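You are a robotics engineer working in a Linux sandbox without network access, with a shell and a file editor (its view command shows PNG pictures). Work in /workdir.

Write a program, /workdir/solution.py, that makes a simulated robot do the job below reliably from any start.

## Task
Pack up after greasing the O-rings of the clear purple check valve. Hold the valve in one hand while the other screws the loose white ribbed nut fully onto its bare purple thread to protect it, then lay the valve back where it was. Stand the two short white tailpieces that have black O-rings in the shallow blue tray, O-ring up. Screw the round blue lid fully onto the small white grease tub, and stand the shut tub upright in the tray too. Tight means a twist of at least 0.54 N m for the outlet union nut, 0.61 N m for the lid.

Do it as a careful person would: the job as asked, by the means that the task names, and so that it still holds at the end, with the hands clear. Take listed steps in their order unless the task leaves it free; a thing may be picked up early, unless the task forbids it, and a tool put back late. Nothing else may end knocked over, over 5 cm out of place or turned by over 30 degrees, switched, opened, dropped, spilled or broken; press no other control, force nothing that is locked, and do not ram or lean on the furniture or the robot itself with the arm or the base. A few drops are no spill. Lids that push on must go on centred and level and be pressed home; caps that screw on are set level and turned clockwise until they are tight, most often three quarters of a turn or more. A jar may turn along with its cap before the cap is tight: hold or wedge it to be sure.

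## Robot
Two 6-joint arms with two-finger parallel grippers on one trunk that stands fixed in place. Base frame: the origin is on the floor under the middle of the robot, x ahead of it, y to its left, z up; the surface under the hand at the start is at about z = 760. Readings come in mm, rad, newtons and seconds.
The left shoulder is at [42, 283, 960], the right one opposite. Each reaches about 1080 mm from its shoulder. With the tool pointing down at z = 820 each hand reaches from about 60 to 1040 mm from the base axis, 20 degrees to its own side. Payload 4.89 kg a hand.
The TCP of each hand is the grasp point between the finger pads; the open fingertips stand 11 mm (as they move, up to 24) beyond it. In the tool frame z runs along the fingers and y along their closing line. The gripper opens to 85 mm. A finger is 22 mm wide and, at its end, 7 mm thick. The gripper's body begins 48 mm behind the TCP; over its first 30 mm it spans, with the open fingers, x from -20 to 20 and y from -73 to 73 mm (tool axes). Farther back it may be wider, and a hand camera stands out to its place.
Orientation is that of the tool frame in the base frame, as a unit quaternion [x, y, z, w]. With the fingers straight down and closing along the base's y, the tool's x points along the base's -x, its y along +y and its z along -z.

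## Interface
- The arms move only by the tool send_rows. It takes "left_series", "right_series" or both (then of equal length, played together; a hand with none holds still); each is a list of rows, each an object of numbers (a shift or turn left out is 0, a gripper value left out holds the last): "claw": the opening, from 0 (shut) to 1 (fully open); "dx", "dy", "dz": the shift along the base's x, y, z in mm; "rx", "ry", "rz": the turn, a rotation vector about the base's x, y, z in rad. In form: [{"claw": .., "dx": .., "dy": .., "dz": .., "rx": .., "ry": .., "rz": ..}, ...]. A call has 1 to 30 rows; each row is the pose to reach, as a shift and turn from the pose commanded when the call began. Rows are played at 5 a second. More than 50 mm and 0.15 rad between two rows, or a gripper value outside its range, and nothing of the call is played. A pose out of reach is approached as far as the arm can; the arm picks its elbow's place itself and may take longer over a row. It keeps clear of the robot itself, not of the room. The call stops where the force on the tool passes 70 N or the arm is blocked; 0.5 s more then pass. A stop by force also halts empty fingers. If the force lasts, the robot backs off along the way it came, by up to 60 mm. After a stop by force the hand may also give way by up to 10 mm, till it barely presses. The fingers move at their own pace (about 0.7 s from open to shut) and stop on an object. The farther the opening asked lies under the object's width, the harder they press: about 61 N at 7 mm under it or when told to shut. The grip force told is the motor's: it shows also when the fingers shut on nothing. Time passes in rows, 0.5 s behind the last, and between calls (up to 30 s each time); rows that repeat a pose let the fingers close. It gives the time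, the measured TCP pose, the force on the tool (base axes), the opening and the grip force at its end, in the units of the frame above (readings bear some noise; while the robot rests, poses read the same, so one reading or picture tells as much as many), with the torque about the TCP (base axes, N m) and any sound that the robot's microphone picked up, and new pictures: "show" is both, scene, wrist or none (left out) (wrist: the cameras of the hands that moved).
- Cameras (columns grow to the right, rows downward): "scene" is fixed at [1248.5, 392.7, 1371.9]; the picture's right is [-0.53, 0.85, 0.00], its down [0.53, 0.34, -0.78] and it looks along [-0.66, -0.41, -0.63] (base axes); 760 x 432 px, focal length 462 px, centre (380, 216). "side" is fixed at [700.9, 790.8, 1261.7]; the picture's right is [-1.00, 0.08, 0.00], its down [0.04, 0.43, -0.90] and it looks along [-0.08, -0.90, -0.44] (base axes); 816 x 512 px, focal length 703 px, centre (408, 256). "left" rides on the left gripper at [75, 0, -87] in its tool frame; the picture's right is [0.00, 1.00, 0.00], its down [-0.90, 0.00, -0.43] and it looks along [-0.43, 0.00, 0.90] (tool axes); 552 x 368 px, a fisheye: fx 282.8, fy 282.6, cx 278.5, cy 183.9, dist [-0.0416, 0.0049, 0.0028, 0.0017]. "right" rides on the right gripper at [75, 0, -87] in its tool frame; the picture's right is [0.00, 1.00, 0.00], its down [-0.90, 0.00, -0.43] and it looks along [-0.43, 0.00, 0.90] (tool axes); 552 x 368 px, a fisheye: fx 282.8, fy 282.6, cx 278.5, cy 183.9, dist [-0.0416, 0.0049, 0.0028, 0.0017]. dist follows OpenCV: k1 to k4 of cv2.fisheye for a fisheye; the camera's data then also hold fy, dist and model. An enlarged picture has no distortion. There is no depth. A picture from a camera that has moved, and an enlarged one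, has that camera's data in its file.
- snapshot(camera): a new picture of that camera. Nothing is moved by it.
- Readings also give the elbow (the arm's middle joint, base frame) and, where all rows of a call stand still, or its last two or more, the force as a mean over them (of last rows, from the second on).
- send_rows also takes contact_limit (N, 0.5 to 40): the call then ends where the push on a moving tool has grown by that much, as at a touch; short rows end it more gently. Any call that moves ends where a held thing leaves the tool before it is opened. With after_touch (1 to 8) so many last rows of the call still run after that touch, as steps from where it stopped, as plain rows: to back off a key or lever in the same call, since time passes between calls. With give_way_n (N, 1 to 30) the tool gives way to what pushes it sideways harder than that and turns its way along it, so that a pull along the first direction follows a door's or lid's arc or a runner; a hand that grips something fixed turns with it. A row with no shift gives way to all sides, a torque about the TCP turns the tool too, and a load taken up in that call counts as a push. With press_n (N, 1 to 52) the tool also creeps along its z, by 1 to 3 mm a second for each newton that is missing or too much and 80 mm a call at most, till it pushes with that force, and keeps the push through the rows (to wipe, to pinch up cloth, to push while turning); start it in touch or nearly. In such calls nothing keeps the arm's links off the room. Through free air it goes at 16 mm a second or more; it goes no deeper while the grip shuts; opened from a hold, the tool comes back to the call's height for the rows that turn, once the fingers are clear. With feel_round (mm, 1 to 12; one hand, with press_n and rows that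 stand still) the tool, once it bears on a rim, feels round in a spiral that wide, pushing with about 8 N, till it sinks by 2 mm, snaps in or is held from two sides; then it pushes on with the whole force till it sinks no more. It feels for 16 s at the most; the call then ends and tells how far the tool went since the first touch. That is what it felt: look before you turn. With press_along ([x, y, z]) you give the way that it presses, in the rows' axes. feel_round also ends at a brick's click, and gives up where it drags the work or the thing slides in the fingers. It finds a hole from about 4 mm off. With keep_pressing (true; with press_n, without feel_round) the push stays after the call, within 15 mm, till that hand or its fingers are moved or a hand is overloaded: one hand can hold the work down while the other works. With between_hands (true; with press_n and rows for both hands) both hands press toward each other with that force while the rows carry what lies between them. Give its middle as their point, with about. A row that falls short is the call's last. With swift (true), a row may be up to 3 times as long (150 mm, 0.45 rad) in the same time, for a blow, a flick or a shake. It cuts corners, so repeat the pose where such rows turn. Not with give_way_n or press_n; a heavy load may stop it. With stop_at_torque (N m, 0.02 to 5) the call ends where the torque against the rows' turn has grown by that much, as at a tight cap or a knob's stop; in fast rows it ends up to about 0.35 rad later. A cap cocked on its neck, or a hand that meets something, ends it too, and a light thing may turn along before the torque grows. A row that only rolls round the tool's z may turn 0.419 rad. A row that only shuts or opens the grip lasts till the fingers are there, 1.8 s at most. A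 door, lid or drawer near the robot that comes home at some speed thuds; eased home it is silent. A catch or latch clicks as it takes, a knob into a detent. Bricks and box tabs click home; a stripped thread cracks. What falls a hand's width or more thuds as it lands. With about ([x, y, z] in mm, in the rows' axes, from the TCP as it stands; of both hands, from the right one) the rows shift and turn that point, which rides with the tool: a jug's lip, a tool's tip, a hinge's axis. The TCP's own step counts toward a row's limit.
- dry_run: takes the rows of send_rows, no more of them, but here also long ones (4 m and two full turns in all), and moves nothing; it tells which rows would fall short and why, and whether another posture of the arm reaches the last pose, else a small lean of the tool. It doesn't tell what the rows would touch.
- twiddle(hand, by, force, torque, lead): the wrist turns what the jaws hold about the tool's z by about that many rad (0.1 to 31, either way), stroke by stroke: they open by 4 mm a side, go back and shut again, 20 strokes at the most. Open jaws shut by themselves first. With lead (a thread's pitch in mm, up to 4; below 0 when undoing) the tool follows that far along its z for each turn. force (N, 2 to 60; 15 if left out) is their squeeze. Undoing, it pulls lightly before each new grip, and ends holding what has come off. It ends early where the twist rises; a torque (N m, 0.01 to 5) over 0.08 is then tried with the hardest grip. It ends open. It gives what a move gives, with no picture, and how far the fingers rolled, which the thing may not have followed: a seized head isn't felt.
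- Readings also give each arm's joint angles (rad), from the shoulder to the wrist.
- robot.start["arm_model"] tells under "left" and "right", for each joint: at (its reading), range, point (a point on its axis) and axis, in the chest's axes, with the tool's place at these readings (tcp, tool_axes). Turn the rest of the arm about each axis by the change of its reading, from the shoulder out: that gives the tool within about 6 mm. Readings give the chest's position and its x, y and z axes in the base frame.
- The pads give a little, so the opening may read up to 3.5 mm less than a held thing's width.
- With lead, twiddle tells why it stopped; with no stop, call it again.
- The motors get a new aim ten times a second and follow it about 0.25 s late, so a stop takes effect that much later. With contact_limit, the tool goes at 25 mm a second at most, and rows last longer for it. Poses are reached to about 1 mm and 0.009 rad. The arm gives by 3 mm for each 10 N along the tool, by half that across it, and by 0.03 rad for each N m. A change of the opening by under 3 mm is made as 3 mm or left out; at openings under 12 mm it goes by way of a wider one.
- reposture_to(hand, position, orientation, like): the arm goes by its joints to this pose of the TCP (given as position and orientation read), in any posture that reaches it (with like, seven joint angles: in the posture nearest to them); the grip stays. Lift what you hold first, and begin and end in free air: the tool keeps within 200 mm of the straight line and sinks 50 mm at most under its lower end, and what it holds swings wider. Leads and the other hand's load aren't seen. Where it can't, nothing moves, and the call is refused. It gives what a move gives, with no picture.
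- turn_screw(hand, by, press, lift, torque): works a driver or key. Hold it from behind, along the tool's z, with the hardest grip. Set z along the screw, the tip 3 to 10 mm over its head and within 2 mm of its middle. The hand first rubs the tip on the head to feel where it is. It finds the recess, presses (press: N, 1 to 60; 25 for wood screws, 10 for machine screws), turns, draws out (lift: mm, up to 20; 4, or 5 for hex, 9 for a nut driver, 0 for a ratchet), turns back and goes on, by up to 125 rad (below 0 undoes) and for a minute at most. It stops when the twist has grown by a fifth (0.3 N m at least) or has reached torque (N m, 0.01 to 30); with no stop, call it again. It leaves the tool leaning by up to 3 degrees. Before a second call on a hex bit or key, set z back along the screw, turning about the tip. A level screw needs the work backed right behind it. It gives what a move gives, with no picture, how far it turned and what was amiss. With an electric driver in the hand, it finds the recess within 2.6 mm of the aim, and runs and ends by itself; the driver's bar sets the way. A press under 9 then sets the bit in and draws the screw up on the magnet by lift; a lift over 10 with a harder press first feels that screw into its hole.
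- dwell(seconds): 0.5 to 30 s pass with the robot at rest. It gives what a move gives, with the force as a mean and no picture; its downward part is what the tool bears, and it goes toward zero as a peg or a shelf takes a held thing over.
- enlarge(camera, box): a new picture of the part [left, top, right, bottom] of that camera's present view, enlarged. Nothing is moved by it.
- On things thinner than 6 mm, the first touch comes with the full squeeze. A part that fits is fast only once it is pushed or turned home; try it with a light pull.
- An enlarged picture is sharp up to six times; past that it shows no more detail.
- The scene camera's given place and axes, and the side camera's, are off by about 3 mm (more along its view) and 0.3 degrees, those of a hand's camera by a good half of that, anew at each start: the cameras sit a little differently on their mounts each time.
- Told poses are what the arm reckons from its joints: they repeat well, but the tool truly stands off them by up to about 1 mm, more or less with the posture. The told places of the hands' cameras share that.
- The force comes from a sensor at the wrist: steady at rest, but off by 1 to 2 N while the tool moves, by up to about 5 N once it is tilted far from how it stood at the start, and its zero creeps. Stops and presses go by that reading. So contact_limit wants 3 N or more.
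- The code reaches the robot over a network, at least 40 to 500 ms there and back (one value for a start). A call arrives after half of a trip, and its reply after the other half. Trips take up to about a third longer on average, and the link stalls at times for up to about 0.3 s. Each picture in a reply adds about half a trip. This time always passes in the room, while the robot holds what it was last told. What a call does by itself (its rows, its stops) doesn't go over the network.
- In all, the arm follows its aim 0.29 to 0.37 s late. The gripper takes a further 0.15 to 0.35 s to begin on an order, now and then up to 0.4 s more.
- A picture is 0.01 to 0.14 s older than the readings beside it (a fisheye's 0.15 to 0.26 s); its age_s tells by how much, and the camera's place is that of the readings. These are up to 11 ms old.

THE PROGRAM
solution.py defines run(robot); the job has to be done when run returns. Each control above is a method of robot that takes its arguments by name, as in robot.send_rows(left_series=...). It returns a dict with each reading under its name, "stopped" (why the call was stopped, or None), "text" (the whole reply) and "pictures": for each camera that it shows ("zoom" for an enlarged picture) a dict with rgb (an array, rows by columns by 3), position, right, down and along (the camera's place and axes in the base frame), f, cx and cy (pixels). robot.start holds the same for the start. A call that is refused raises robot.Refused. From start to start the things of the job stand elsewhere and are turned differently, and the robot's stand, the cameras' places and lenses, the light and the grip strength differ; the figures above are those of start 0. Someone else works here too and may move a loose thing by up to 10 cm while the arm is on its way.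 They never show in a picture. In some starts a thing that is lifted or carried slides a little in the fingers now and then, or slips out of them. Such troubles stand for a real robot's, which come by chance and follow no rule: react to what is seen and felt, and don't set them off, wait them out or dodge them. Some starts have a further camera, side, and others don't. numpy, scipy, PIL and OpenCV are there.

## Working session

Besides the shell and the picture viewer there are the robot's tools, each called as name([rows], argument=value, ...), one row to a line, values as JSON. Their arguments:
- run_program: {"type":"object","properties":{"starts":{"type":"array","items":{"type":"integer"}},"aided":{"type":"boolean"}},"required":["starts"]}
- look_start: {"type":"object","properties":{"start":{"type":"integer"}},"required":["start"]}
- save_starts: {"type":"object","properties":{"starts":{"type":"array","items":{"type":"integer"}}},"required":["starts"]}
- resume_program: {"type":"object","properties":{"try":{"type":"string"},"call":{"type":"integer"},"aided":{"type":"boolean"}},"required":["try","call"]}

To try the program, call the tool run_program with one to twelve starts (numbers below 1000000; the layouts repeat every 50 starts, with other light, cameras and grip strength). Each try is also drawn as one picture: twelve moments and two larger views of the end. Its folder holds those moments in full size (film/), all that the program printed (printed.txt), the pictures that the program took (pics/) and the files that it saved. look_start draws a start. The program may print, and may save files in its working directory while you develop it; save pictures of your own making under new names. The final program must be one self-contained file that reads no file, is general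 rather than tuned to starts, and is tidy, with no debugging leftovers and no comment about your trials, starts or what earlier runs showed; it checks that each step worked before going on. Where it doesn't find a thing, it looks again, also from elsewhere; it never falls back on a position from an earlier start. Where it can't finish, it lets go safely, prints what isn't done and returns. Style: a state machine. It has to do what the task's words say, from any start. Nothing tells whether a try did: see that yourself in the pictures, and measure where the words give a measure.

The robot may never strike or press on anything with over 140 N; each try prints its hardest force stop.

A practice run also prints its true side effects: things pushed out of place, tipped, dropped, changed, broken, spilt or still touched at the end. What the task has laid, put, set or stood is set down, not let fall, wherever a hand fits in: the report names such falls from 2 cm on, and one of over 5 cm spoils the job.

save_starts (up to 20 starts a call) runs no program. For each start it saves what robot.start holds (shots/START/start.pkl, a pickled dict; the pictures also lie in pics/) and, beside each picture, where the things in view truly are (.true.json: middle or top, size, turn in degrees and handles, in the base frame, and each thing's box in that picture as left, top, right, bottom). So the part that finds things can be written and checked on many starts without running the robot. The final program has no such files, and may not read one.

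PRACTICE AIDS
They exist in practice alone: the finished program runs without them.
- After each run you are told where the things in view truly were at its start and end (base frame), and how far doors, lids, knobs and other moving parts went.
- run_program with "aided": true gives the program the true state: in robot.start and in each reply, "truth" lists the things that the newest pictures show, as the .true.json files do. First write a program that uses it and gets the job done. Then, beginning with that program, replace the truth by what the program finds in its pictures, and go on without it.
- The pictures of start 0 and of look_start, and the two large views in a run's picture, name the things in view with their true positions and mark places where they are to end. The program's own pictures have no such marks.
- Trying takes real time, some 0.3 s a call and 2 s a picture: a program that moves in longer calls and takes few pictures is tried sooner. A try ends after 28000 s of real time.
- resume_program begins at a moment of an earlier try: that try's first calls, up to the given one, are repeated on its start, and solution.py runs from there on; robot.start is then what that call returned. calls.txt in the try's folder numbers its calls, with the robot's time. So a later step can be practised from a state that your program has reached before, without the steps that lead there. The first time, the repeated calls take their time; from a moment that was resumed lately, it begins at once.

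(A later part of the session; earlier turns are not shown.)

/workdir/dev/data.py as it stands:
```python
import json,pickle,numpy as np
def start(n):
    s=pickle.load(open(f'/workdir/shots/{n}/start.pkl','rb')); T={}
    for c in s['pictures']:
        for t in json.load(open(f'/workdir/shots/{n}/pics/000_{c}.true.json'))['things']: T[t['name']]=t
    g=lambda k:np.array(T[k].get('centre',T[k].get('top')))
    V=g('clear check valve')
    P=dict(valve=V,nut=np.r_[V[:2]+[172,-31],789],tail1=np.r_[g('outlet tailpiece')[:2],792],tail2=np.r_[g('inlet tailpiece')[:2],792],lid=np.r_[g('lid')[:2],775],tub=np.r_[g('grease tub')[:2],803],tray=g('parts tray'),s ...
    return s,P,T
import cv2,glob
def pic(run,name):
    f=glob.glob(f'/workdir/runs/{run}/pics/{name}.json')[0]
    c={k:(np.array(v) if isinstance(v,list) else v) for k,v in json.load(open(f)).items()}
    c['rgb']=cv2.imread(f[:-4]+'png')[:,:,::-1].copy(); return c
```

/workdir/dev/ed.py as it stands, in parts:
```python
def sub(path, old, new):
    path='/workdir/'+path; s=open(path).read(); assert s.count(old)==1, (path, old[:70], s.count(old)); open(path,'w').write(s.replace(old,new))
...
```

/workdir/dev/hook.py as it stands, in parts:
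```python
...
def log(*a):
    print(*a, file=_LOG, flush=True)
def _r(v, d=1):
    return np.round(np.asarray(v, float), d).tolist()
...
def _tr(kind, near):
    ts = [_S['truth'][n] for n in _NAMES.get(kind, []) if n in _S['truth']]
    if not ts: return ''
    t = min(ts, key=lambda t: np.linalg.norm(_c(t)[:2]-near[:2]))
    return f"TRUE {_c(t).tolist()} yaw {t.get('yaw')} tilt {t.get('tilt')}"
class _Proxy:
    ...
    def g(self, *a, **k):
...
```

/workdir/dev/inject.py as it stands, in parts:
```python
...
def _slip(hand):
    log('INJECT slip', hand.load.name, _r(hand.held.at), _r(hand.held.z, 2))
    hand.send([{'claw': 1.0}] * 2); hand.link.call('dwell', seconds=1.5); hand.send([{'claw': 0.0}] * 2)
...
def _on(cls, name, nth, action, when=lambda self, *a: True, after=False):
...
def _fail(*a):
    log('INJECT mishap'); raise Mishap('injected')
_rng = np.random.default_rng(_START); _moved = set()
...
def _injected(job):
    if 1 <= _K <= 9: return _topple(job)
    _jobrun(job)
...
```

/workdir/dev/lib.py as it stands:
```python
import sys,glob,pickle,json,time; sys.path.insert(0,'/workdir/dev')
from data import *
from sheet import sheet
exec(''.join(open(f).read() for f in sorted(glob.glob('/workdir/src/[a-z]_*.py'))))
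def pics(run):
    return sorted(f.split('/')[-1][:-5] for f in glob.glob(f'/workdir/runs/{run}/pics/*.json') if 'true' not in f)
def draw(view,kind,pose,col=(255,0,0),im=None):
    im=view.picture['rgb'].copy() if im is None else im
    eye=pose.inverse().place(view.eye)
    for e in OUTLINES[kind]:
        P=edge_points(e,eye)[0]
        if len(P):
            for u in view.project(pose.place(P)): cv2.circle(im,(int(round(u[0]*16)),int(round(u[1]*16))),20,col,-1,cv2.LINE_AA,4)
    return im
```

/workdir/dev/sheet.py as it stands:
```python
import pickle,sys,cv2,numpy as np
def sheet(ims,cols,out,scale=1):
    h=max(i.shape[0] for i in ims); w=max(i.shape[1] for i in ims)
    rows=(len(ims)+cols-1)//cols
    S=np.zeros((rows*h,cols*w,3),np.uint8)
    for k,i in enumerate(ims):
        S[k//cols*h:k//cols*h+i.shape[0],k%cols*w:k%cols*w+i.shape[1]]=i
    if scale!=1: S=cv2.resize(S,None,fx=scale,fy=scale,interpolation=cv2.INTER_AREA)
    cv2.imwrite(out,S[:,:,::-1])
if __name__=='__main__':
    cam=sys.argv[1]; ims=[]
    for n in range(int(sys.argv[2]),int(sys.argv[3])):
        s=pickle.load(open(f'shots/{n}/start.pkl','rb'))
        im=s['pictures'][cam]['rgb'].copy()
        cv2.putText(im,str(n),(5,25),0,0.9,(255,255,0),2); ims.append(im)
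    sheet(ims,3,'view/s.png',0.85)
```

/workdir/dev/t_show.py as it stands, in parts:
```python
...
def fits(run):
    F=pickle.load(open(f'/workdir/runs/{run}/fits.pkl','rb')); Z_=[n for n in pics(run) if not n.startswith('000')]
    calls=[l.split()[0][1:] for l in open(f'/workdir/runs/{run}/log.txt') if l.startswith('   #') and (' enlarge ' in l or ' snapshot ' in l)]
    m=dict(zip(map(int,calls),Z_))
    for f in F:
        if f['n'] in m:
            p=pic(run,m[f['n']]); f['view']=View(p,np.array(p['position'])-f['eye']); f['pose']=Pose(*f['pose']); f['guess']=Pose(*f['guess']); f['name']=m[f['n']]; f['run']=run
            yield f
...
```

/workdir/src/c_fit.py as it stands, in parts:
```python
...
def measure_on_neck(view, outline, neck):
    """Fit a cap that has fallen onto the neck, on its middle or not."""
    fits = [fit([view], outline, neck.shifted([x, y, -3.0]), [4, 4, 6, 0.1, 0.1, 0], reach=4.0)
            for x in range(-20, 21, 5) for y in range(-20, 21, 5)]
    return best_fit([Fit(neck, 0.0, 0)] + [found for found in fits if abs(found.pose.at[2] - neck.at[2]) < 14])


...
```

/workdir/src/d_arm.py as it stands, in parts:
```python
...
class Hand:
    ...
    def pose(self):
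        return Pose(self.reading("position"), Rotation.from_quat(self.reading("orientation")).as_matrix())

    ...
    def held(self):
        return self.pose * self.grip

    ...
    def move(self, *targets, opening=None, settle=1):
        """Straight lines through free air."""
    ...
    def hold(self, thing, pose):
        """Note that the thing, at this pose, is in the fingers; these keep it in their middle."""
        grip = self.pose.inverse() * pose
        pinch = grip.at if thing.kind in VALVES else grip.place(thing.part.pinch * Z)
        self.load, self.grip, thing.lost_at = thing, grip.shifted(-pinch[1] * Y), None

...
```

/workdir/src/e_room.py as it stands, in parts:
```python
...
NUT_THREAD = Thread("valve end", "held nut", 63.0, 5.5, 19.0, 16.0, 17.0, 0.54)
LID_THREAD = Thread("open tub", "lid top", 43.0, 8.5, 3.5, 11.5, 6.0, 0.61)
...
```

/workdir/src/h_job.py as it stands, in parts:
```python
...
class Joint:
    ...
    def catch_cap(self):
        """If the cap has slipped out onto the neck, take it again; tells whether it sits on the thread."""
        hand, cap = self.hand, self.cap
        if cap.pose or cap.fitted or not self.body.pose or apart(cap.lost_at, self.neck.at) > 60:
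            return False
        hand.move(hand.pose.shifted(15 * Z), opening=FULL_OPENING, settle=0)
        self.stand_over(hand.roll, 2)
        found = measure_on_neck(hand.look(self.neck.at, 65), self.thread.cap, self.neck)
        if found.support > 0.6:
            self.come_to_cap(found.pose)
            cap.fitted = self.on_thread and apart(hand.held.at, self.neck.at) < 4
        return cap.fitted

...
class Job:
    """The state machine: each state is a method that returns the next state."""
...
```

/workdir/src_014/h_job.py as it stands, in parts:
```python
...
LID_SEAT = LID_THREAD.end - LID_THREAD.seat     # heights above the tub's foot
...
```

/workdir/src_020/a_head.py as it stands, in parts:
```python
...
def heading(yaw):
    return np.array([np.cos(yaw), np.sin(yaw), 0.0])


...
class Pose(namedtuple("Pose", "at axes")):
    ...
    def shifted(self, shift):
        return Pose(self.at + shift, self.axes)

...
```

```bash
cd /workdir && cat src/g_rescue.py dev/inject.py dev/hook.py
```

```text
# ---------------------------------------------------------------- things that have been dropped

# How a part is taken when it is upside down, measured from its top.
UPTURNED = {"nut": PARTS["nut"], "lid": PARTS["lid"],
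            "tailpiece": PARTS["tailpiece"]._replace(width=42.0, pinch=24.0, tips=11.0),
            "tub": PARTS["tub"]._replace(width=64.0, pinch=37.0, tips=25.0)}
# The height of its axis and the axis's slope when it lies on its side.
LYING = {"nut": (30.3, 0.0), "lid": (27.0, 0.0), "tailpiece": (23.0, 0.13), "tub": (30.0, -0.14)}
# Leans of the tool for a quarter turn, and whether its camera is then on top.
QUARTER_LEANS = (np.radians(50), True), (np.radians(40), False)


def busy_map(views):
    """For each cell of the bench, how rich in edges the views agree it is."""
    points = grid(BENCH, 4.0, 20.0)
    maps = []
    for view in views:
        edges = sum(np.hypot(*np.gradient(view.layers[layer])) for layer in ("light", "blue"))
        view.layers["busy"] = cv2.GaussianBlur(np.minimum(edges, 0.08), (0, 0), 2.0)
        plane = view.sample("busy", view.project(points))
        maps.append(cv2.blur(np.nan_to_num(plane - np.nanpercentile(plane, 25), nan=0.08), (7, 7)))
    return points, np.sort(maps, axis=0)[1].astype(np.float32)


def resting_poses(kind, place, yaws):
    """Ways in which a part may have come to rest about the place, each with the play that it has."""
    height, (lying, slope) = PARTS[kind].height, LYING[kind]
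    reach = 25.0 if kind == "tub" else 15.0
    for spot in grid(around(place + 5.0, reach), 10.0, place[2] - TABLE).reshape(-1, 3):
        yield standing(spot), [8, 8, 2, 0, 0, 0]
        yield standing(spot + height * Z, -Z), [8, 8, 2, 0, 0, 0]
        for yaw in yaws:
            axis = unit(heading(yaw) + slope * Z)
            yield standing(spot + lying * Z - height / 2 * axis, axis), [8, 8, 2, 0.03, 0.03, 0.25]
        for yaw in yaws[::2]:
            axis = unit(0.45 * heading(yaw) + Z)
            yield standing(spot + (height / 2 + 9) * Z - height / 2 * axis, axis), [8, 8, 5, 0.15, 0.15, 0]


def measure_any_way(views, kind, place, yaws):
    """Fit a part that stands, is upside down, or lies with its top toward one of the yaws.

    The best rough fits are refined in each view by itself, which takes up that view's camera error.
    """
    outline, fits = "whole " + kind, []
    rough = [fit(views, outline, pose, play, reach=9.0, close=1.5) for pose, play in resting_poses(kind, place, yaws)]
    for start in sorted(rough, key=lambda found: -found.hits * found.support)[:12]:
        fine = [fit([view], outline, start.pose, [2, 2, 2, 0, 0, 0], reach=3.0) for view in views]
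        poses, supports, hits = zip(*fine)
        middle = np.mean([pose.at for pose in poses], axis=0)
        fits.append(Fit(Pose(middle, start.pose.axes), np.mean(supports), sum(hits)))
    return max(fits, key=lambda found: found.hits * found.support)


class Rescue:
    """Finds a thing that is gone from its place, and stands it up again if it has toppled."""

    def __init__(self, bench):
        self.bench = bench
        self.background = None      # the busy map of the bench as it was at first
        self.first_places = {}      # where the small parts were then

    def survey(self, views):
        bench = self.bench
        points, busy = busy_map(views)
        if bench.lid.fitted and any(votes > 2.0 for votes, _ in poll(views, "open tub")):
            self.unfit_lid()
        for thing in bench.things:
            if thing.kind not in LYING:
                thing.lost_at = None
        bench.survey(views)
        if self.background is None:
            self.background = cv2.dilate(busy, np.ones((3, 3), np.uint8))
            self.first_places = {thing: thing.middle for thing in bench.things
                                 if thing.pose and thing not in (bench.valve, bench.tray)}
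        news = self.news(points, busy)
        for thing in bench.things:
            if thing.lost_at is not None and thing.kind in LYING:
                any(self.examine(thing, place) for place in self.suspects(thing, views, points, news))
        hand = bench.carrying()
        if hand and hand.load is bench.lid and not bench.tub.pose:
            self.look_under_lid(hand)
        bench.forget_clutter()

    def news(self, points, busy):
        """How much richer in edges the bench is than at first, away from the things that are known."""
        bench, background = self.bench, self.background.copy()
        known = [thing for thing in bench.things if thing.pose and thing is not bench.tray]
        for thing, place in self.first_places.items():
            if thing not in known or apart(thing.middle, place) > 10:
                background[np.linalg.norm(points - place, axis=2) < 50] = 0
        news = (busy - background) * on_table(points)
        for post in (post for thing in known for post in thing.posts()):
            news[np.linalg.norm(points[..., :2] - post[:2], axis=2) < post[2] + 6] = 0
        return cv2.GaussianBlur(news, (0, 0), 4.0)

    def unfit_lid(self):
        """Note that the tub stands open: what was taken for it was only its lid."""
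        bench, tub, hand = self.bench, self.bench.tub, self.bench.carrying()
        if hand and hand.load is tub:
            hand.hold(bench.lid, hand.held.shifted(LID_SEAT * hand.held.z))
        else:
            bench.lid.lose(tub.pose.at if tub.pose else tub.lost_at)
        bench.lid.fitted, tub.kind, tub.pose = False, "open tub", None

    def look_under_lid(self, hand):
        """See whether the tub has come up along with its lid."""
        bench, view = self.bench, hand.look(hand.held.at, 55)
        lid = measure_held(view, "lid top", hand.held, hand.pose.axes).pose
        foot = lid.shifted(-(LID_SEAT + 1.5) * lid.z)
        found = fit([view], "tub foot", foot, [0.7, 0.7, 2, 0.02, 0.02, 0], reach=3.0)
        if found.support > 0.45:
            bench.lid.fitted, bench.tub.kind = True, "tub"
            hand.hold(bench.tub, found.pose)

    def suspects(self, thing, views, points, news):
        """Places where the lost thing may be, the likeliest first."""
        bench = self.bench
        peaks = (news == cv2.dilate(news, np.ones((11, 11), np.uint8))) & (news > 0.008)
        places = [(votes, pose.at) for votes, pose in poll(views, thing.kind) if votes > 0.9]
        places += [(80 * news[i, j], points[i, j]) for i, j in zip(*np.nonzero(peaks))]
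        places += [(0.5, thing.lost_at)]
        chosen = []
        for _, place in sorted(places, key=lambda p: apart(p[1], thing.lost_at) / 150 - p[0]):
            fresh = all(apart(place, other) > 20 for other in chosen + thing.searched)
            if (fresh and on_table(place) and tilt_needed(bench.nearest_hand(place), place) < 1.0
                    and not bench.occupied(place, thing)):
                chosen.append(bench.floor(place))
        return chosen[:4]

    def examine(self, thing, place, yaws=ALL_ROUND[::2]):
        """Look at the place from three sides; tells whether the thing is there."""
        bench = self.bench
        hand = bench.nearest_hand(place)
        bench.park(bench.other(hand))
        views = []
        for yaw in (-2.1, 0.0, 2.1):
            bench.look_down(hand, place + 20 * Z, 110.0, yaw)
            views.append(hand.look(place + 20 * Z, 65.0))
        found = measure_any_way(views, thing.kind, place, yaws)
        if found.support > 0.55:
            thing.pose, thing.lost_at = found.pose, None
            if not thing.upset:
                thing.pose = standing(bench.floor(found.pose.at))
        elif found.support < 0.35:
            thing.searched.append(place)
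        return found.support > 0.55

    def grasps(self, thing):
        """How to take the toppled thing: its measures, the grasps that can turn it, and those that only move it."""
        pose, part = thing.pose, thing.part
        if pose.z[2] > 0.6:
            return part, [pinch_pose(part, pose, swing(Z, pose.z) @ aim(yaw)) for yaw in ALL_ROUND], []
        if pose.z[2] < -0.6:
            part, foot = UPTURNED[thing.kind], standing(self.bench.floor(pose.at))
            return (part, [pinch_pose(part, foot, aim(yaw, *lean)) for yaw in ALL_ROUND for lean in QUARTER_LEANS],
                    [pinch_pose(part, foot, aim(yaw)) for yaw in ALL_ROUND])
        yaw, pinch = bearing(-pose.z), pose.place(part.pinch * Z)
        steep = [aim(yaw, tilt, tilt > 0) for tilt in np.radians([-35, -20, -1, 1, 20])]
        return (part, [pinch_pose(part, pose, aim(yaw, *lean)) for lean in QUARTER_LEANS],
                [Pose(pinch - (tip_length(part.width) - 10) * axes[:, 2], axes) for axes in steep])

    def quarter_turn(self, thing):
        """Turn the thing a quarter of a turn toward upright, or else move it to where that can be done."""
        bench = self.bench
        part, turning, moving = self.grasps(thing)
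        for hand in bench.hands:
            bench.park(hand)
        plans = []
        for hand in bench.hands:
            for poses, turns in ((turning, True), (moving, False)):
                cost, grasp = best_pose(hand, poses, part.width + 16, bench.obstacles(hand, [thing]))
                plans.append((cost + (0 if turns else 25), grasp, hand, turns))
        _, grasp, hand, turns = min(plans, key=lambda plan: plan[0])
        if grasp is None:
            raise Mishap(f"no hand reaches the toppled {thing.name}")
        bench.travel(hand, grasp.shifted(-45 * grasp.z), opening=part.width + 16, settle=2)
        if hand.feel(grasp) or not hand.grasp(thing, part.width):
            hand.fingers(part.width + 16)
            thing.lose(thing.middle)
            raise Mishap(f"the toppled {thing.name} could not be picked up")
        hand.move(hand.pose.shifted(60 * Z), settle=0)
        held, spot = hand.held, bench.free_spot(hand, hand.pose.at)
        if turns and held.z[2] > -0.7:
            target = bench.plan_put(hand, spot)
        else:
            axis = -heading(bearing(hand.pose.z)) if turns else held.z
            height = LYING[thing.kind][0] if axis[2] > -0.7 else thing.part.height / 2
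            rest = Pose(spot + height * Z - thing.part.height / 2 * axis, swing(held.z, axis) @ held.axes)
            across = bearing(spot - hand.base) + np.pi / 2 - bearing(axis)
            target = bench.best_put(hand, [rest.turned(rot(Z * (across + turn)), spot)
                                           for turn in np.radians([-20, 0, 20, 160, 180, 200])])
        bench.set_down(hand, target)
        place, yaws = bench.floor(thing.middle), bearing(thing.pose.z) + np.radians([0, -20, 20])
        thing.lose(place)
        if not self.examine(thing, place, yaws):
            raise Mishap(f"the {thing.name} did not stay where it was put")
# ======== dev fault injection: scenario = start // 50
import os, re as _re
_START = int(_re.search(r'start(\d+)', os.getcwd())[1]) if _re.search(r'start(\d+)', os.getcwd()) else 0
_K = _START // 50 % 40
def _true(names):
    return [(n, _c(t).tolist(), t.get('tilt')) for n, t in _S['truth'].items() if n in names]
def _slip(hand):
    log('INJECT slip', hand.load.name, _r(hand.held.at), _r(hand.held.z, 2))
    hand.send([{'claw': 1.0}] * 2); hand.link.call('dwell', seconds=1.5); hand.send([{'claw': 0.0}] * 2)
def _drop(job, thing, lean, height, where=(640.0, -170.0)):
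    bench = job.bench
    hand = min(bench.hands, key=lambda h: apart(h.base, thing.pose.at))
    bench.take(hand, thing, np.radians(45) if bench.plan_grasp(hand, thing, np.radians(45))[0] < 20 else np.radians(34))
    spot = bench.free_spot(hand, np.array([*where, TABLE])); out = bearing(spot - hand.base)
    hand.move(raised(hand.pose, TABLE + 200))
    hand.move(Pose(spot + 240 * Z, aim(out, 0.3)))
    hand.move(Pose(spot + max(height, 200) * Z, aim(out, np.radians(lean))))
    hand.move(Pose(spot + height * Z, aim(out, np.radians(lean))))
    load, hand.load = hand.load, None
    log('INJECT drop', load.name)
    hand.send([{'claw': 1.0}] * 2); hand.link.call('dwell', seconds=1.5)
    load.lose(hand.pose.at)
    hand.move(hand.pose.shifted(80 * Z))
def _loop(job, state, stop):
    for _ in range(16):
        try:
            state = state()
        except Mishap as m:
            print(state.__name__, m); state = job.recover
        if state is None or stop(state): break
    print('ended in', state and state.__name__)
def _topple(job):
    bench = job.bench
    job.survey()
    kind, lean, height = {1: ('tail', 45, 60), 2: ('tail', 88, 200), 3: ('nut', 45, 60), 4: ('nut', 88, 200), 5: ('lid', 88, 200),
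                          6: ('lid', 55, 110), 7: ('tub', 45, 62), 8: ('tub', 88, 200), 9: ('tail', 0, 0)}[_K]
    thing = {'tail': bench.tailpieces[0], 'nut': bench.nut, 'lid': bench.lid, 'tub': bench.tub}[kind]
    if kind == 'tub':
        job.take_lid(); job.start_lid(); job.lid_tight = True; job.put_down()
    if _K == 9:
        hand = bench.hands[0]; bench.take(hand, thing, 0.3)
        rim = min(bench.tray.pose.place([[70, 0, 0], [-70, 0, 0], [0, 45, 0], [0, -45, 0]]), key=lambda p: apart(p, hand.base))
        bench.travel(hand, bench.plan_put(hand, rim + 40 * Z))
        try: _slip(hand)
        except Mishap: pass
    else:
        _drop(job, thing, lean, height)
    _loop(job, job.recover, lambda s: s.__name__ in ('take_valve', 'give_up'))
    print(_true(_NAMES[thing.kind]))
def _on(cls, name, nth, action, when=lambda self, *a: True, after=False):
    f = getattr(cls, name); seen = [0]
    @functools.wraps(f)
    def g(self, *a, **k):
        r = f(self, *a, **k) if after else None
        if when(self, *a):
            seen[0] += 1
            if nth is None or seen[0] == nth: action(self, *a)
        return r if after else f(self, *a, **k)
    setattr(cls, name, g)
def _fail(*a):
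    log('INJECT mishap'); raise Mishap('injected')
_rng = np.random.default_rng(_START); _moved = set()
def _shift(bench, thing):
    if thing.name in _moved: return
    _moved.add(thing.name); d = _rng.uniform(40, 100) * heading(_rng.uniform(0, 6.28))
    if thing is bench.tray:
        for t in [t for t in bench.things if bench.stowed(t)]: t.pose = t.pose.shifted(d)
    thing.pose = thing.pose.shifted(d); log('INJECT moved', thing.name, _r(d))
def _end(job):
    raise SystemExit
if _K == 10:    # valve slips while it is pitched
    def _half(b, left, right, wish):
        left.move(raised(left.pose, TABLE + 170), Pose(level([640, -30, 0], 200), aim(-0.2, 0.8))); _slip(left)
    _on(Bench, 'holding_pose', 1, _half)
if _K == 11: _on(Job, 'take_nut', 1, lambda job: _slip(job.bench.hands[0]))
if _K == 12:
    _on(Bench, 'take', None, lambda b, hand, thing, *a: _shift(b, thing))
    _on(Joint, 'set_cap', None, lambda j: j.body is j.bench.tub and _shift(j.bench, j.body))
    _on(Job, 'stow', 2, lambda job: _shift(job.bench, job.bench.tray))
if _K == 13: _on(Bench, '__init__', None, lambda b, r: setattr(b, 'cameras', ['scene']), after=True)
if _K == 14: _on(Joint, 'find_neck', 1, lambda j: _slip(j.hand), after=True)
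if _K == 15:
    _on(Joint, 'turn', 3, _fail, lambda j, *a: j.cap is j.bench.nut)
    _on(Joint, 'tighten', 1, _fail, lambda j, *a: j.cap is j.bench.lid)
if _K == 16:
    def _quit(j, *a):
        global MISHAP_LIMIT
        MISHAP_LIMIT = 0; _fail()
    _on(Joint, 'turn', 3, _quit)
if _K == 17: _on(Joint, 'turn', 3, lambda j, *a: _slip(j.holder))
if _K == 18: _on(Job, 'lay_valve', 1, lambda job: _slip(job.bench.hands[0]))
if _K == 19: _on(Job, 'screw_lid', 1, lambda job: _slip(job.joint.holder))
def _second(hand, *a):
    return hand.load is not None and hand.load.name == ('nut' if _K == 30 else 'lid')
if _K in (30, 31): _on(Hand, 'torque', 1, lambda hand: _slip(hand), _second)
if _K in (32, 33):
    def _offset(hand):
        if hand.load and not hand.load.fitted and hand.load.name not in _moved:
            _moved.add(hand.load.name); log('INJECT grip offset'); hand.grip = hand.grip.shifted(Z * (-9 if _K == 32 else 10))
    _on(Hand, 'torque', None, _offset)
if _K == 34:
    _ot = Joint.on_thread.fget; _cnt = [0]
    def _blind(j):
        if j.cap is j.bench.lid and _cnt[0] < 2:
            _cnt[0] += 1; return False
        return _ot(j)
    Joint.on_thread = property(_blind)
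if _K == 35:   # the nut is believed to be on, but stands on the table
    def _off(j):
        j.bench.put_aside(j.hand); j.cap.fitted = True; _fail()
    _on(Joint, 'set_cap', 1, _off)
if _K == 36:   # the first take has the valve's ends mixed up
    _m1 = measure; _mix = [3]
    def measure(view, kind, guess):
        f = _m1(view, kind, guess)
        if kind == 'valve' and _mix[0] and not _S.get('picked'):
            return f._replace(pose=standing(f.pose.at + 16 * f.pose.z, -f.pose.z))
        return f
    _on(Job, 'take_nut', 1, lambda job: _S.update(picked=True))
_jobrun = Job.run
def _injected(job):
    if 1 <= _K <= 9: return _topple(job)
    _jobrun(job)
Job.run = _injected
# ======== dev logging
import functools, traceback, time as _time, pickle as _pickle
_LOG = open('log.txt', 'w'); _S = dict(n=0, truth={}, r=None, job=None)
def log(*a):
    print(*a, file=_LOG, flush=True)
def _r(v, d=1):
    return np.round(np.asarray(v, float), d).tolist()
_NAMES = {'valve': ['clear check valve'], 'valve end': ['clear check valve'], 'capped valve': ['clear check valve'], 'lid top': ['lid'], 'nut': ['outlet union nut'], 'held nut': ['outlet union nut'],
          'tailpiece': ['outlet tailpiece', 'inlet tailpiece'], 'lid': ['lid'], 'open tub': ['grease tub'], 'tub': ['grease tub'], 'tray': ['parts tray']}
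def _c(t):
    return np.array(t.get('centre', t.get('top')), float)
def _tr(kind, near):
    ts = [_S['truth'][n] for n in _NAMES.get(kind, []) if n in _S['truth']]
    if not ts: return ''
    t = min(ts, key=lambda t: np.linalg.norm(_c(t)[:2]-near[:2]))
    return f"TRUE {_c(t).tolist()} yaw {t.get('yaw')} tilt {t.get('tilt')}"
class _Proxy:
    def __init__(s, robot):
        s._robot = robot; s.start = robot.start; s.Refused = robot.Refused; s._note(robot.start)
    def _note(s, r):
        t = r.get('truth'); out = []
        for x in ((t['things'] if isinstance(t, dict) else t) if t else []):
            old = _S['truth'].get(x['name']); _S['truth'][x['name']] = x
            if x['name'] in sum(_NAMES.values(), ['red desk sign']) and (old is None or np.abs(_c(old)-_c(x)).max() > 1.5 or abs(old.get('tilt', 0)-x.get('tilt', 0)) > 1):
                rel = ''
                R_ = _S['r']
                if R_:
                    for h in ('left', 'right'):
                        P = Pose(np.array(R_[h+'_position']), Rotation.from_quat(R_[h+'_orientation']).as_matrix())
                        if np.linalg.norm(P.at-_c(x)) < 70: rel += f" in {h} {_r(P.inverse().place(_c(x)))}"
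                out.append(f"      ~ {x['name']} {_c(x).tolist()} yaw {x.get('yaw')} tilt {x.get('tilt')}{rel}")
        return out
    def __getattr__(s, name):
        f = getattr(s._robot, name)
        def call(**kw):
            try:
                r = f(**kw)
            except s.Refused as e:
                log('   REFUSED', name, e); raise
            _S['n'] += 1
            if 'left_position' in r: _S['r'] = r
            if name == 'send_rows' or name == 'dwell':
                hs = [h for h in ('left', 'right') if h+'_series' in kw] or ['left', 'right']
                o = {k: (_r(v) if k == 'about' else v) for k, v in kw.items() if not k.endswith('_series')}
                extra = [l for l in r['text'].split('\n') if not l.startswith(('left', 'right', 'chest', 'time_s')) and l.strip()]
                for h in hs:
                    log(f"   #{_S['n']} t={r['time_s']} {h[0].upper()} n={len(kw.get(h+'_series', []))} {o or ''} p={r[h+'_position']} F={r[h+'_ft_force']} T={r[h+'_ft_torque']} o={r[h+'_opening']} g={r[h+'_grip_force']} j6={r[h+'_joint angles'][6]} {extra or ''}")
            else:
                log(f"   #{_S['n']} {name} {kw}")
            for l in s._note(r): log(l)
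            return r
        return call
_FITS = []
_measure0 = measure
def measure(view, kind, guess, *a, **k):
    _S['quiet'] = True
    try: f = _measure0(view, kind, guess, *a, **k)
    finally: _S['quiet'] = False
    log(f"   MEASURE {kind} guess {_r(guess.at)} -> {_r(f.pose.at, 2)} z {_r(f.pose.z, 3)} yaw {np.degrees(bearing(f.pose.axes[:, 0])):.1f} support {f.support:.2f} {_tr(kind, f.pose.at)}")
    _FITS.append(dict(n=_S['n'], kind=kind, guess=tuple(guess), pose=tuple(f.pose), eye=view.eye, support=f.support, truth=dict(_S['truth']), r={k: v for k, v in (_S['r'] or {}).items() if k.startswith(('left', 'right'))}))
    return f
_held0 = measure_held
def measure_held(view, kind, guess, *a, **k):
    _S['quiet'] = True
    try: f = _held0(view, kind, guess, *a, **k)
    finally: _S['quiet'] = False
    log(f"   HELD {kind} guess {_r(guess.at)} -> {_r(f.pose.at, 2)} z {_r(f.pose.z, 3)} support {f.support:.2f} {_tr(kind, f.pose.at)}")
    _FITS.append(dict(n=_S['n'], kind=kind, held=True, guess=tuple(guess), pose=tuple(f.pose), eye=view.eye, support=f.support, truth=dict(_S['truth']), r={k: v for k, v in (_S['r'] or {}).items() if k.startswith(('left', 'right'))}))
    return f
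_any0 = measure_any_way
def measure_any_way(views, kind, place, yaws):
    t0 = _time.process_time(); f = _any0(views, kind, place, yaws)
    log(f"   ANY {kind} place {_r(place)} -> mid {_r(f.pose.place(PARTS[kind].height/2*Z), 1)} z {_r(f.pose.z, 2)} support {f.support:.2f} hits {f.hits} cpu {_time.process_time()-t0:.1f} {_tr(kind, f.pose.at)}")
    _FITS.append(dict(n=_S['n'], kind=kind, any=True, place=place, pose=tuple(f.pose), eye=[v.eye for v in views], support=f.support, truth=dict(_S['truth'])))
    return f
def _wrap(cls, name, after=None):
    f = getattr(cls, name)
    @functools.wraps(f)
    def g(self, *a, **k):
        args = [getattr(x, 'name', None) or (round(float(x), 2) if isinstance(x, (float, np.floating)) else '') for x in a]
        log(f"{'== ' if cls is Job else ' - '}{name} {args or ''} #{_S['n']}")
        try:
            r = f(self, *a, **k)
        except Mishap as e:
            log(f" ! {name}: {e}"); raise
        if after: after(self, r)
        return r
    setattr(cls, name, g)
for _n, _f in list(vars(Job).items()):
    if callable(_f) and _f.__code__.co_argcount == 1 and _n not in ('run', '__init__', 'choose', 'undone'): _wrap(Job, _n)
def _after_survey(b, r):
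    for t in b.things: log('     SURVEY', t.name, t.kind, t.pose and _r(t.pose.at), t.pose and _r(t.pose.z, 2), t.pose and _tr(t.kind, t.pose.at))
    log('     clutter', len(b.clutter))
_wrap(Rescue, 'survey', lambda r, _: _after_survey(r.bench, _))
for _n in ('examine', 'quarter_turn'): _wrap(Rescue, _n, lambda r, x: log('     ->', [(t.name, t.pose and _r(t.middle), t.pose and _r(t.pose.z, 2), t.pose and _tr(t.kind, t.pose.at)) for t in r.bench.things if t.upset or not t.pose]))
for _n in ('take', 'set_down', 'bring_near', 'put_aside', 'abandon', 'park'):
    if hasattr(Bench, _n): _wrap(Bench, _n)
def _after_joint(j, r):
    if j.hand.load is j.cap and (j.body.pose or j.holder.load): log(f"     depth {j.depth:.2f} roll {j.hand.roll:.2f} turned {j.turned:.2f} grip {_r(j.hand.grip.at, 2)} z {_r(j.hand.grip.z, 3)} camerr {_r(j.hand.camera_error, 2)} -> {r}")
for _n in ('find_neck', 'check_grip', 'set_cap', 'regrip', 'turn', 'run_down', 'tighten', 'part', 'come_to_cap', 'hand_over', 'unscrew'):
    if hasattr(Joint, _n): _wrap(Joint, _n, _after_joint)
_run0 = run
def run(robot):
    t0 = _time.process_time()
    try:
        _run0(_Proxy(robot))
    except Exception:
        log(traceback.format_exc()); print(traceback.format_exc()[-900:])
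    _pickle.dump(_FITS, open('fits.pkl', 'wb'))
    print('END t', _S['r'] and _S['r']['time_s'], 'calls', _S['n'], 'cpu', round(_time.process_time()-t0, 1))
```

```bash
cd /workdir && grep -h "left the tool" runs/*/log.txt | cut -c1-420 | head -20; cat dev/t_show.py | head -50; cat dev/ed.py; cat dev/build.py
```

```text
   #205 t=401.1 L n=15  p=[714.2, 75.6, 900.4] F=[0.8, 0.1, -0.8] T=[-0.06, 0.11, -0.06] o=0.0 g=11.8 j6=1.888 ['stopped in row 6 (left hand): the held thing left the tool; the commanded pose is now the measured one']
   #169 t=377.9 L n=22  p=[593.3, -41.2, 870.1] F=[-0.3, 0.1, -0.1] T=[-0.01, -0.06, 0.0] o=0.0 g=1.3 j6=-1.22 ['stopped in row 13 (left hand): the held thing left the tool; the commanded pose is now the measured one']
   #166 t=385.2 L n=29  p=[567.3, 106.4, 861.0] F=[0.4, 0.1, 0.1] T=[-0.01, 0.05, 0.01] o=14.4 g=1.7 j6=1.072 ['stopped in row 16 (left hand): the held thing left the tool; the commanded pose is now the measured one']
   #260 t=604.1 L n=21  p=[591.4, 67.3, 850.2] F=[-1.6, 0.6, -0.9] T=[-0.13, -0.19, 0.12] o=0.0 g=31.5 j6=1.681 ['stopped in row 1 (left hand): the held thing left the tool; the commanded pose is now the measured one']
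   #60 t=132.9 L n=3  p=[565.1, -93.4, 899.0] F=[-2.6, 1.8, 0.0] T=[-0.18, -0.25, 0.06] o=0.0 g=14.0 j6=-0.171 ['stopped in row 3 (left hand): the held thing left the tool; the commanded pose is now the measured one']
<run_path>.Mishap: the left hand did not get to [565. -94. 908.]: stopped in row 3 (left hand): the held thing left the tool; the commanded pose is now the measured one
   #212 t=447.0 L n=19  p=[612.1, 64.7, 848.3] F=[-0.6, -0.5, 0.2] T=[0.07, -0.13, 0.01] o=0.0 g=19.7 j6=1.73 ['stopped in row 1 (left hand): the held thing left the tool; the commanded pose is now the measured one']
   #170 t=373.2 L n=30  p=[447.4, 2.3, 914.1] F=[0.7, 0.5, -0.6] T=[-0.07, 0.09, -0.02] o=34.6 g=1.8 j6=-1.81 ['heard: thud', 'stopped in row 11 (left hand): the held thing left the tool; the commanded pose is now the measured one']
   #212 t=499.0 L n=2  p=[493.5, -74.4, 858.1] F=[0.9, 0.8, -1.7] T=[-0.14, 0.22, 0.06] o=36.4 g=2.0 j6=-2.487 ['stopped in row 2 (left hand): the held thing left the tool; the commanded pose is now the measured one']
   #149 t=345.4 L n=28  p=[544.7, 90.1, 852.3] F=[0.3, 0.3, -0.7] T=[-0.04, 0.04, -0.01] o=0.0 g=14.1 j6=2.105 ['stopped in row 7 (left hand): the held thing left the tool; the commanded pose is now the measured one']
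   #169 t=364.2 L n=25  p=[599.9, 139.8, 854.3] F=[-0.5, 0.3, -0.2] T=[-0.01, -0.09, 0.01] o=0.0 g=11.7 j6=1.443 ['stopped in row 8 (left hand): the held thing left the tool; the commanded pose is now the measured one']
   #214 t=465.8 L n=30  p=[486.7, 142.7, 894.5] F=[-0.6, 0.6, 0.1] T=[-0.07, -0.09, 0.01] o=12.4 g=2.1 j6=-2.517 ['stopped in row 5 (left hand): the held thing left the tool; the commanded pose is now the measured one']
   #159 t=376.6 L n=28  p=[535.6, -41.7, 869.6] F=[-0.5, 0.9, -1.4] T=[-0.14, -0.06, 0.0] o=0.0 g=8.9 j6=0.871 ['stopped in row 15 (left hand): the held thing left the tool; the commanded pose is now the measured one']
   #187 t=442.1 R n=26  p=[531.3, -74.4, 870.2] F=[0.1, -0.5, -0.2] T=[0.06, 0.02, 0.01] o=18.7 g=2.1 j6=-0.686 ['stopped in row 16 (right hand): the held thing left the tool; the commanded pose is now the measured one']
   #23 t=41.5 L n=20  p=[606.7, 194.7, 967.9] F=[1.7, 0.3, -1.3] T=[-0.22, 0.29, -0.11] o=2.9 g=1.6 j6=0.695 ['heard: thud', 'stopped in row 4 (left hand): the held thing left the tool; the commanded pose is now the measured one']
   #22 t=41.0 L n=9  p=[683.9, 248.0, 932.8] F=[-0.6, -0.9, -0.1] T=[0.07, -0.06, 0.05] o=8.8 g=2.1 j6=1.03 ['stopped in row 7 (left hand): the held thing left the tool; the commanded pose is now the measured one']
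   #94 t=491.1 L n=15  p=[685.3, 69.8, 899.7] F=[1.2, 1.1, 1.3] T=[-0.13, 0.17, -0.04] o=0.0 g=19.7 j6=1.957 ['stopped in row 5 (left hand): the held thing left the tool; the commanded pose is now the measured one']
   #25 t=522.0 L n=6  p=[485.9, 4.5, 851.4] F=[-1.3, -0.5, -0.6] T=[0.06, -0.2, -0.05] o=42.9 g=0.1 j6=-1.295 ['stopped in row 6 (left hand): the held thing left the tool; the commanded pose is now the measured one']
 ! set_down: the left hand did not get to [486.   4. 852.]: stopped in row 6 (left hand): the held thing left the tool; the commanded pose is now the measured one
 ! quarter_turn: the left hand did not get to [486.   4. 852.]: stopped in row 6 (left hand): the held thing left the tool; the commanded pose is now the measured one
# t_show.py RUN kinds... : draws the logged fits
from lib import *
def fits(run):
    F=pickle.load(open(f'/workdir/runs/{run}/fits.pkl','rb')); Z_=[n for n in pics(run) if not n.startswith('000')]
    calls=[l.split()[0][1:] for l in open(f'/workdir/runs/{run}/log.txt') if l.startswith('   #') and (' enlarge ' in l or ' snapshot ' in l)]
    m=dict(zip(map(int,calls),Z_))
    for f in F:
        if f['n'] in m:
            p=pic(run,m[f['n']]); f['view']=View(p,np.array(p['position'])-f['eye']); f['pose']=Pose(*f['pose']); f['guess']=Pose(*f['guess']); f['name']=m[f['n']]; f['run']=run
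            yield f
if __name__=='__main__':
    ims=[]; H=int(sys.argv[3]) if len(sys.argv)>3 else 480
    for run in sys.argv[1].split(','):
      for run in sorted(r.split('/')[-1] for r in glob.glob(f'/workdir/runs/{run}')):
        for f in fits(run):
            if f['kind'] in sys.argv[2].split(',') or str(f['n']) in sys.argv[2].split(','):
                im=draw(f['view'],f['kind'],f['pose']); im=cv2.resize(im,None,fx=H/max(im.shape),fy=H/max(im.shape),interpolation=cv2.INTER_AREA)
                cv2.putText(im,f"{run[4:]} #{f['n']} {f['support']:.2f}",(4,16),0,0.55,(255,255,0),2); ims.append(im)
    sheet(ims,max(1,1600//H),'/workdir/view/a.png'); print(len(ims))
def sub(path, old, new):
    path='/workdir/'+path; s=open(path).read(); assert s.count(old)==1, (path, old[:70], s.count(old)); open(path,'w').write(s.replace(old,new))
def between(path, a, b, new):
    """replace from the start of a up to (not including) b; b=None: to the end"""
    path='/workdir/'+path; s=open(path).read(); assert s.count(a)==1, (path, a, s.count(a)); i=s.index(a); j=len(s) if b is None else s.index(b,i+len(a)); open(path,'w').write(s[:i]+new+s[j:])
import sys,glob
src='\n\n\n'.join(open(f).read().strip('\n') for f in sorted(glob.glob('/workdir/src/[a-z]_*.py')))+'\n'
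for extra in sys.argv[1:]:
    src+='\n\n'+open(f'/workdir/dev/{extra}.py').read()
open('/workdir/solution.py','w').write(src)
compile(src,'solution.py','exec'); print(len(src.split('\n')),'lines')
```

```bash
cd /workdir && python dev/build.py && cat dev/lib.py && cat > dev/t_neck.py <<'E'
from t_show import *
import time
res=[]
for run in sorted(r.split('/')[-1] for r in glob.glob('/workdir/runs/'+sys.argv[1])):
    if not os.path.exists(f'/workdir/runs/{run}/fits.pkl'): continue
    seen=set()
    try:
      for f in fits(run):
        if f['kind'] in ('open tub','valve end') and f['kind'] not in seen and f['support']>0.7:
            seen.add(f['kind'])
            th=LID_THREAD if f['kind']=='open tub' else NUT_THREAD
            neck=f['pose'].shifted(th.end*f['pose'].z)
            t=time.time(); g=measure_on_neck(f['view'],th.cap,neck)
            print(run,f['kind'],f"{g.support:.2f}",np.round(g.pose.at-neck.at,1),f"{time.time()-t:.1f}s",flush=True)
    except Exception as e: print(run,'ERR',repr(e)[:80])
E
cd dev && sed -i '1a import os' t_neck.py && timeout 500 python t_neck.py '019*'
```

```text
1960 lines
import sys,glob,pickle,json,time; sys.path.insert(0,'/workdir/dev')
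from data import *
from sheet import sheet
exec(''.join(open(f).read() for f in sorted(glob.glob('/workdir/src/[a-z]_*.py'))))
def pics(run):
    return sorted(f.split('/')[-1][:-5] for f in glob.glob(f'/workdir/runs/{run}/pics/*.json') if 'true' not in f)
def draw(view,kind,pose,col=(255,0,0),im=None):
    im=view.picture['rgb'].copy() if im is None else im
    eye=pose.inverse().place(view.eye)
    for e in OUTLINES[kind]:
        P=edge_points(e,eye)[0]
        if len(P):
            for u in view.project(pose.place(P)): cv2.circle(im,(int(round(u[0]*16)),int(round(u[1]*16))),20,col,-1,cv2.LINE_AA,4)
    return im
019_start3022 valve end 0.47 [ 0.3  0.5 -4.2] 1.3s
019_start3022 open tub 0.00 [0. 0. 0.] 0.3s
019_start3023 valve end 0.46 [-0.6 -2.3 -4.1] 1.2s
019_start3023 open tub 0.26 [  9.2  -4.9 -10.2] 0.4s
019_start3024 valve end 0.51 [-23.1  18.9 -10.9] 1.5s
019_start3024 open tub 0.00 [0. 0. 0.] 0.3s
019_start3025 valve end 0.47 [ 1.2 -0.4 -3.8] 1.5s
019_start3025 open tub 0.16 [  0.9 -11.2  -3.2] 0.5s
019_start3025 ERR KeyError('guess')
019_start3026 valve end 0.56 [-18.1  14.   -4.3] 1.1s
019_start3026 open tub 0.00 [0. 0. 0.] 0.4s
019_start3027 valve end 0.47 [-2.3 -3.1 -2.2] 1.7s
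019_start3027 open tub 0.00 [0. 0. 0.] 0.4s
019_start3028 valve end 0.59 [-21.2  19.6  -7.2] 1.2s
019_start3028 ERR KeyError('guess')
019_start3029 open tub 0.13 [  5.6  -8.5 -12.6] 0.4s
019_start3030 valve end 0.58 [-20.1  21.8  -5.9] 1.4s
019_start3030 open tub 0.21 [-0.6  3.5 -4.3] 0.3s
019_start3031 valve end 0.47 [-1.2 -2.1 -3.7] 1.1s
019_start3031 ERR KeyError('guess')
019_start3032 valve end 0.47 [ 0.3  1.6 -4.5] 1.2s
019_start3032 open tub 0.00 [0. 0. 0.] 0.2s
019_start3033 valve end 0.56 [-19.1  14.3  -1.8] 1.2s
019_start3033 open tub 0.17 [  2.  -13.2  -3.9] 0.4s
```

```bash
cd /workdir && python - <<'E'
import sys; sys.path.insert(0,'dev')
from ed import *
sub('dev/inject.py','_jobrun = Job.run\n','''if _K == 37:   # the lid in the hand is believed to be the shut tub
    def _wrong(j):
        j.cap.fitted, j.body.kind = True, 'tub'; j.hand.move(j.hand.pose.shifted(80 * Z))
        j.hand.hold(j.body, j.hand.held.shifted(-LID_SEAT * j.hand.held.z)); _S['job'].joint = None; _fail()
    _on(Joint, 'set_cap', 1, _wrong, lambda j: j.cap is j.bench.lid)
if _K == 38:   # the lid on the table is believed to be the shut tub
    def _wrong2(job):
        b = job.bench; b.lid.fitted, b.tub.kind, b.tub.pose = True, 'tub', b.lid.pose; _fail()
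    _on(Job, 'take_lid', 1, _wrong2)
if _K == 39:   # the lid slips out beside the neck's middle
    def _askew(hand):
        hand.move(hand.pose.shifted(_rng.uniform(6, 16) * heading(_rng.uniform(0, 6.28)))); _slip(hand)
    _on(Hand, 'torque', 1, _askew, _second)
_jobrun = Job.run
''')
sub('dev/inject.py','def _injected(job):\n','def _injected(job):\n    _S["job"] = job\n')
sub('dev/hook.py','_any0 = measure_any_way\n','''_neck0 = measure_on_neck
def measure_on_neck(view, kind, neck):
    f = _neck0(view, kind, neck)
    log(f"   ONNECK {kind} neck {_r(neck.at)} -> {_r(f.pose.at, 2)} z {_r(f.pose.z, 3)} support {f.support:.2f} {_tr(kind, f.pose.at)}")
    return f
_any0 = measure_any_way
''')
sub('src/h_job.py','        if found.support > 0.6:\n            self.come_to_cap','        if found.support > 0.68:\n            self.come_to_cap')
E
python dev/build.py hook inject
```

```text
2217 lines
```

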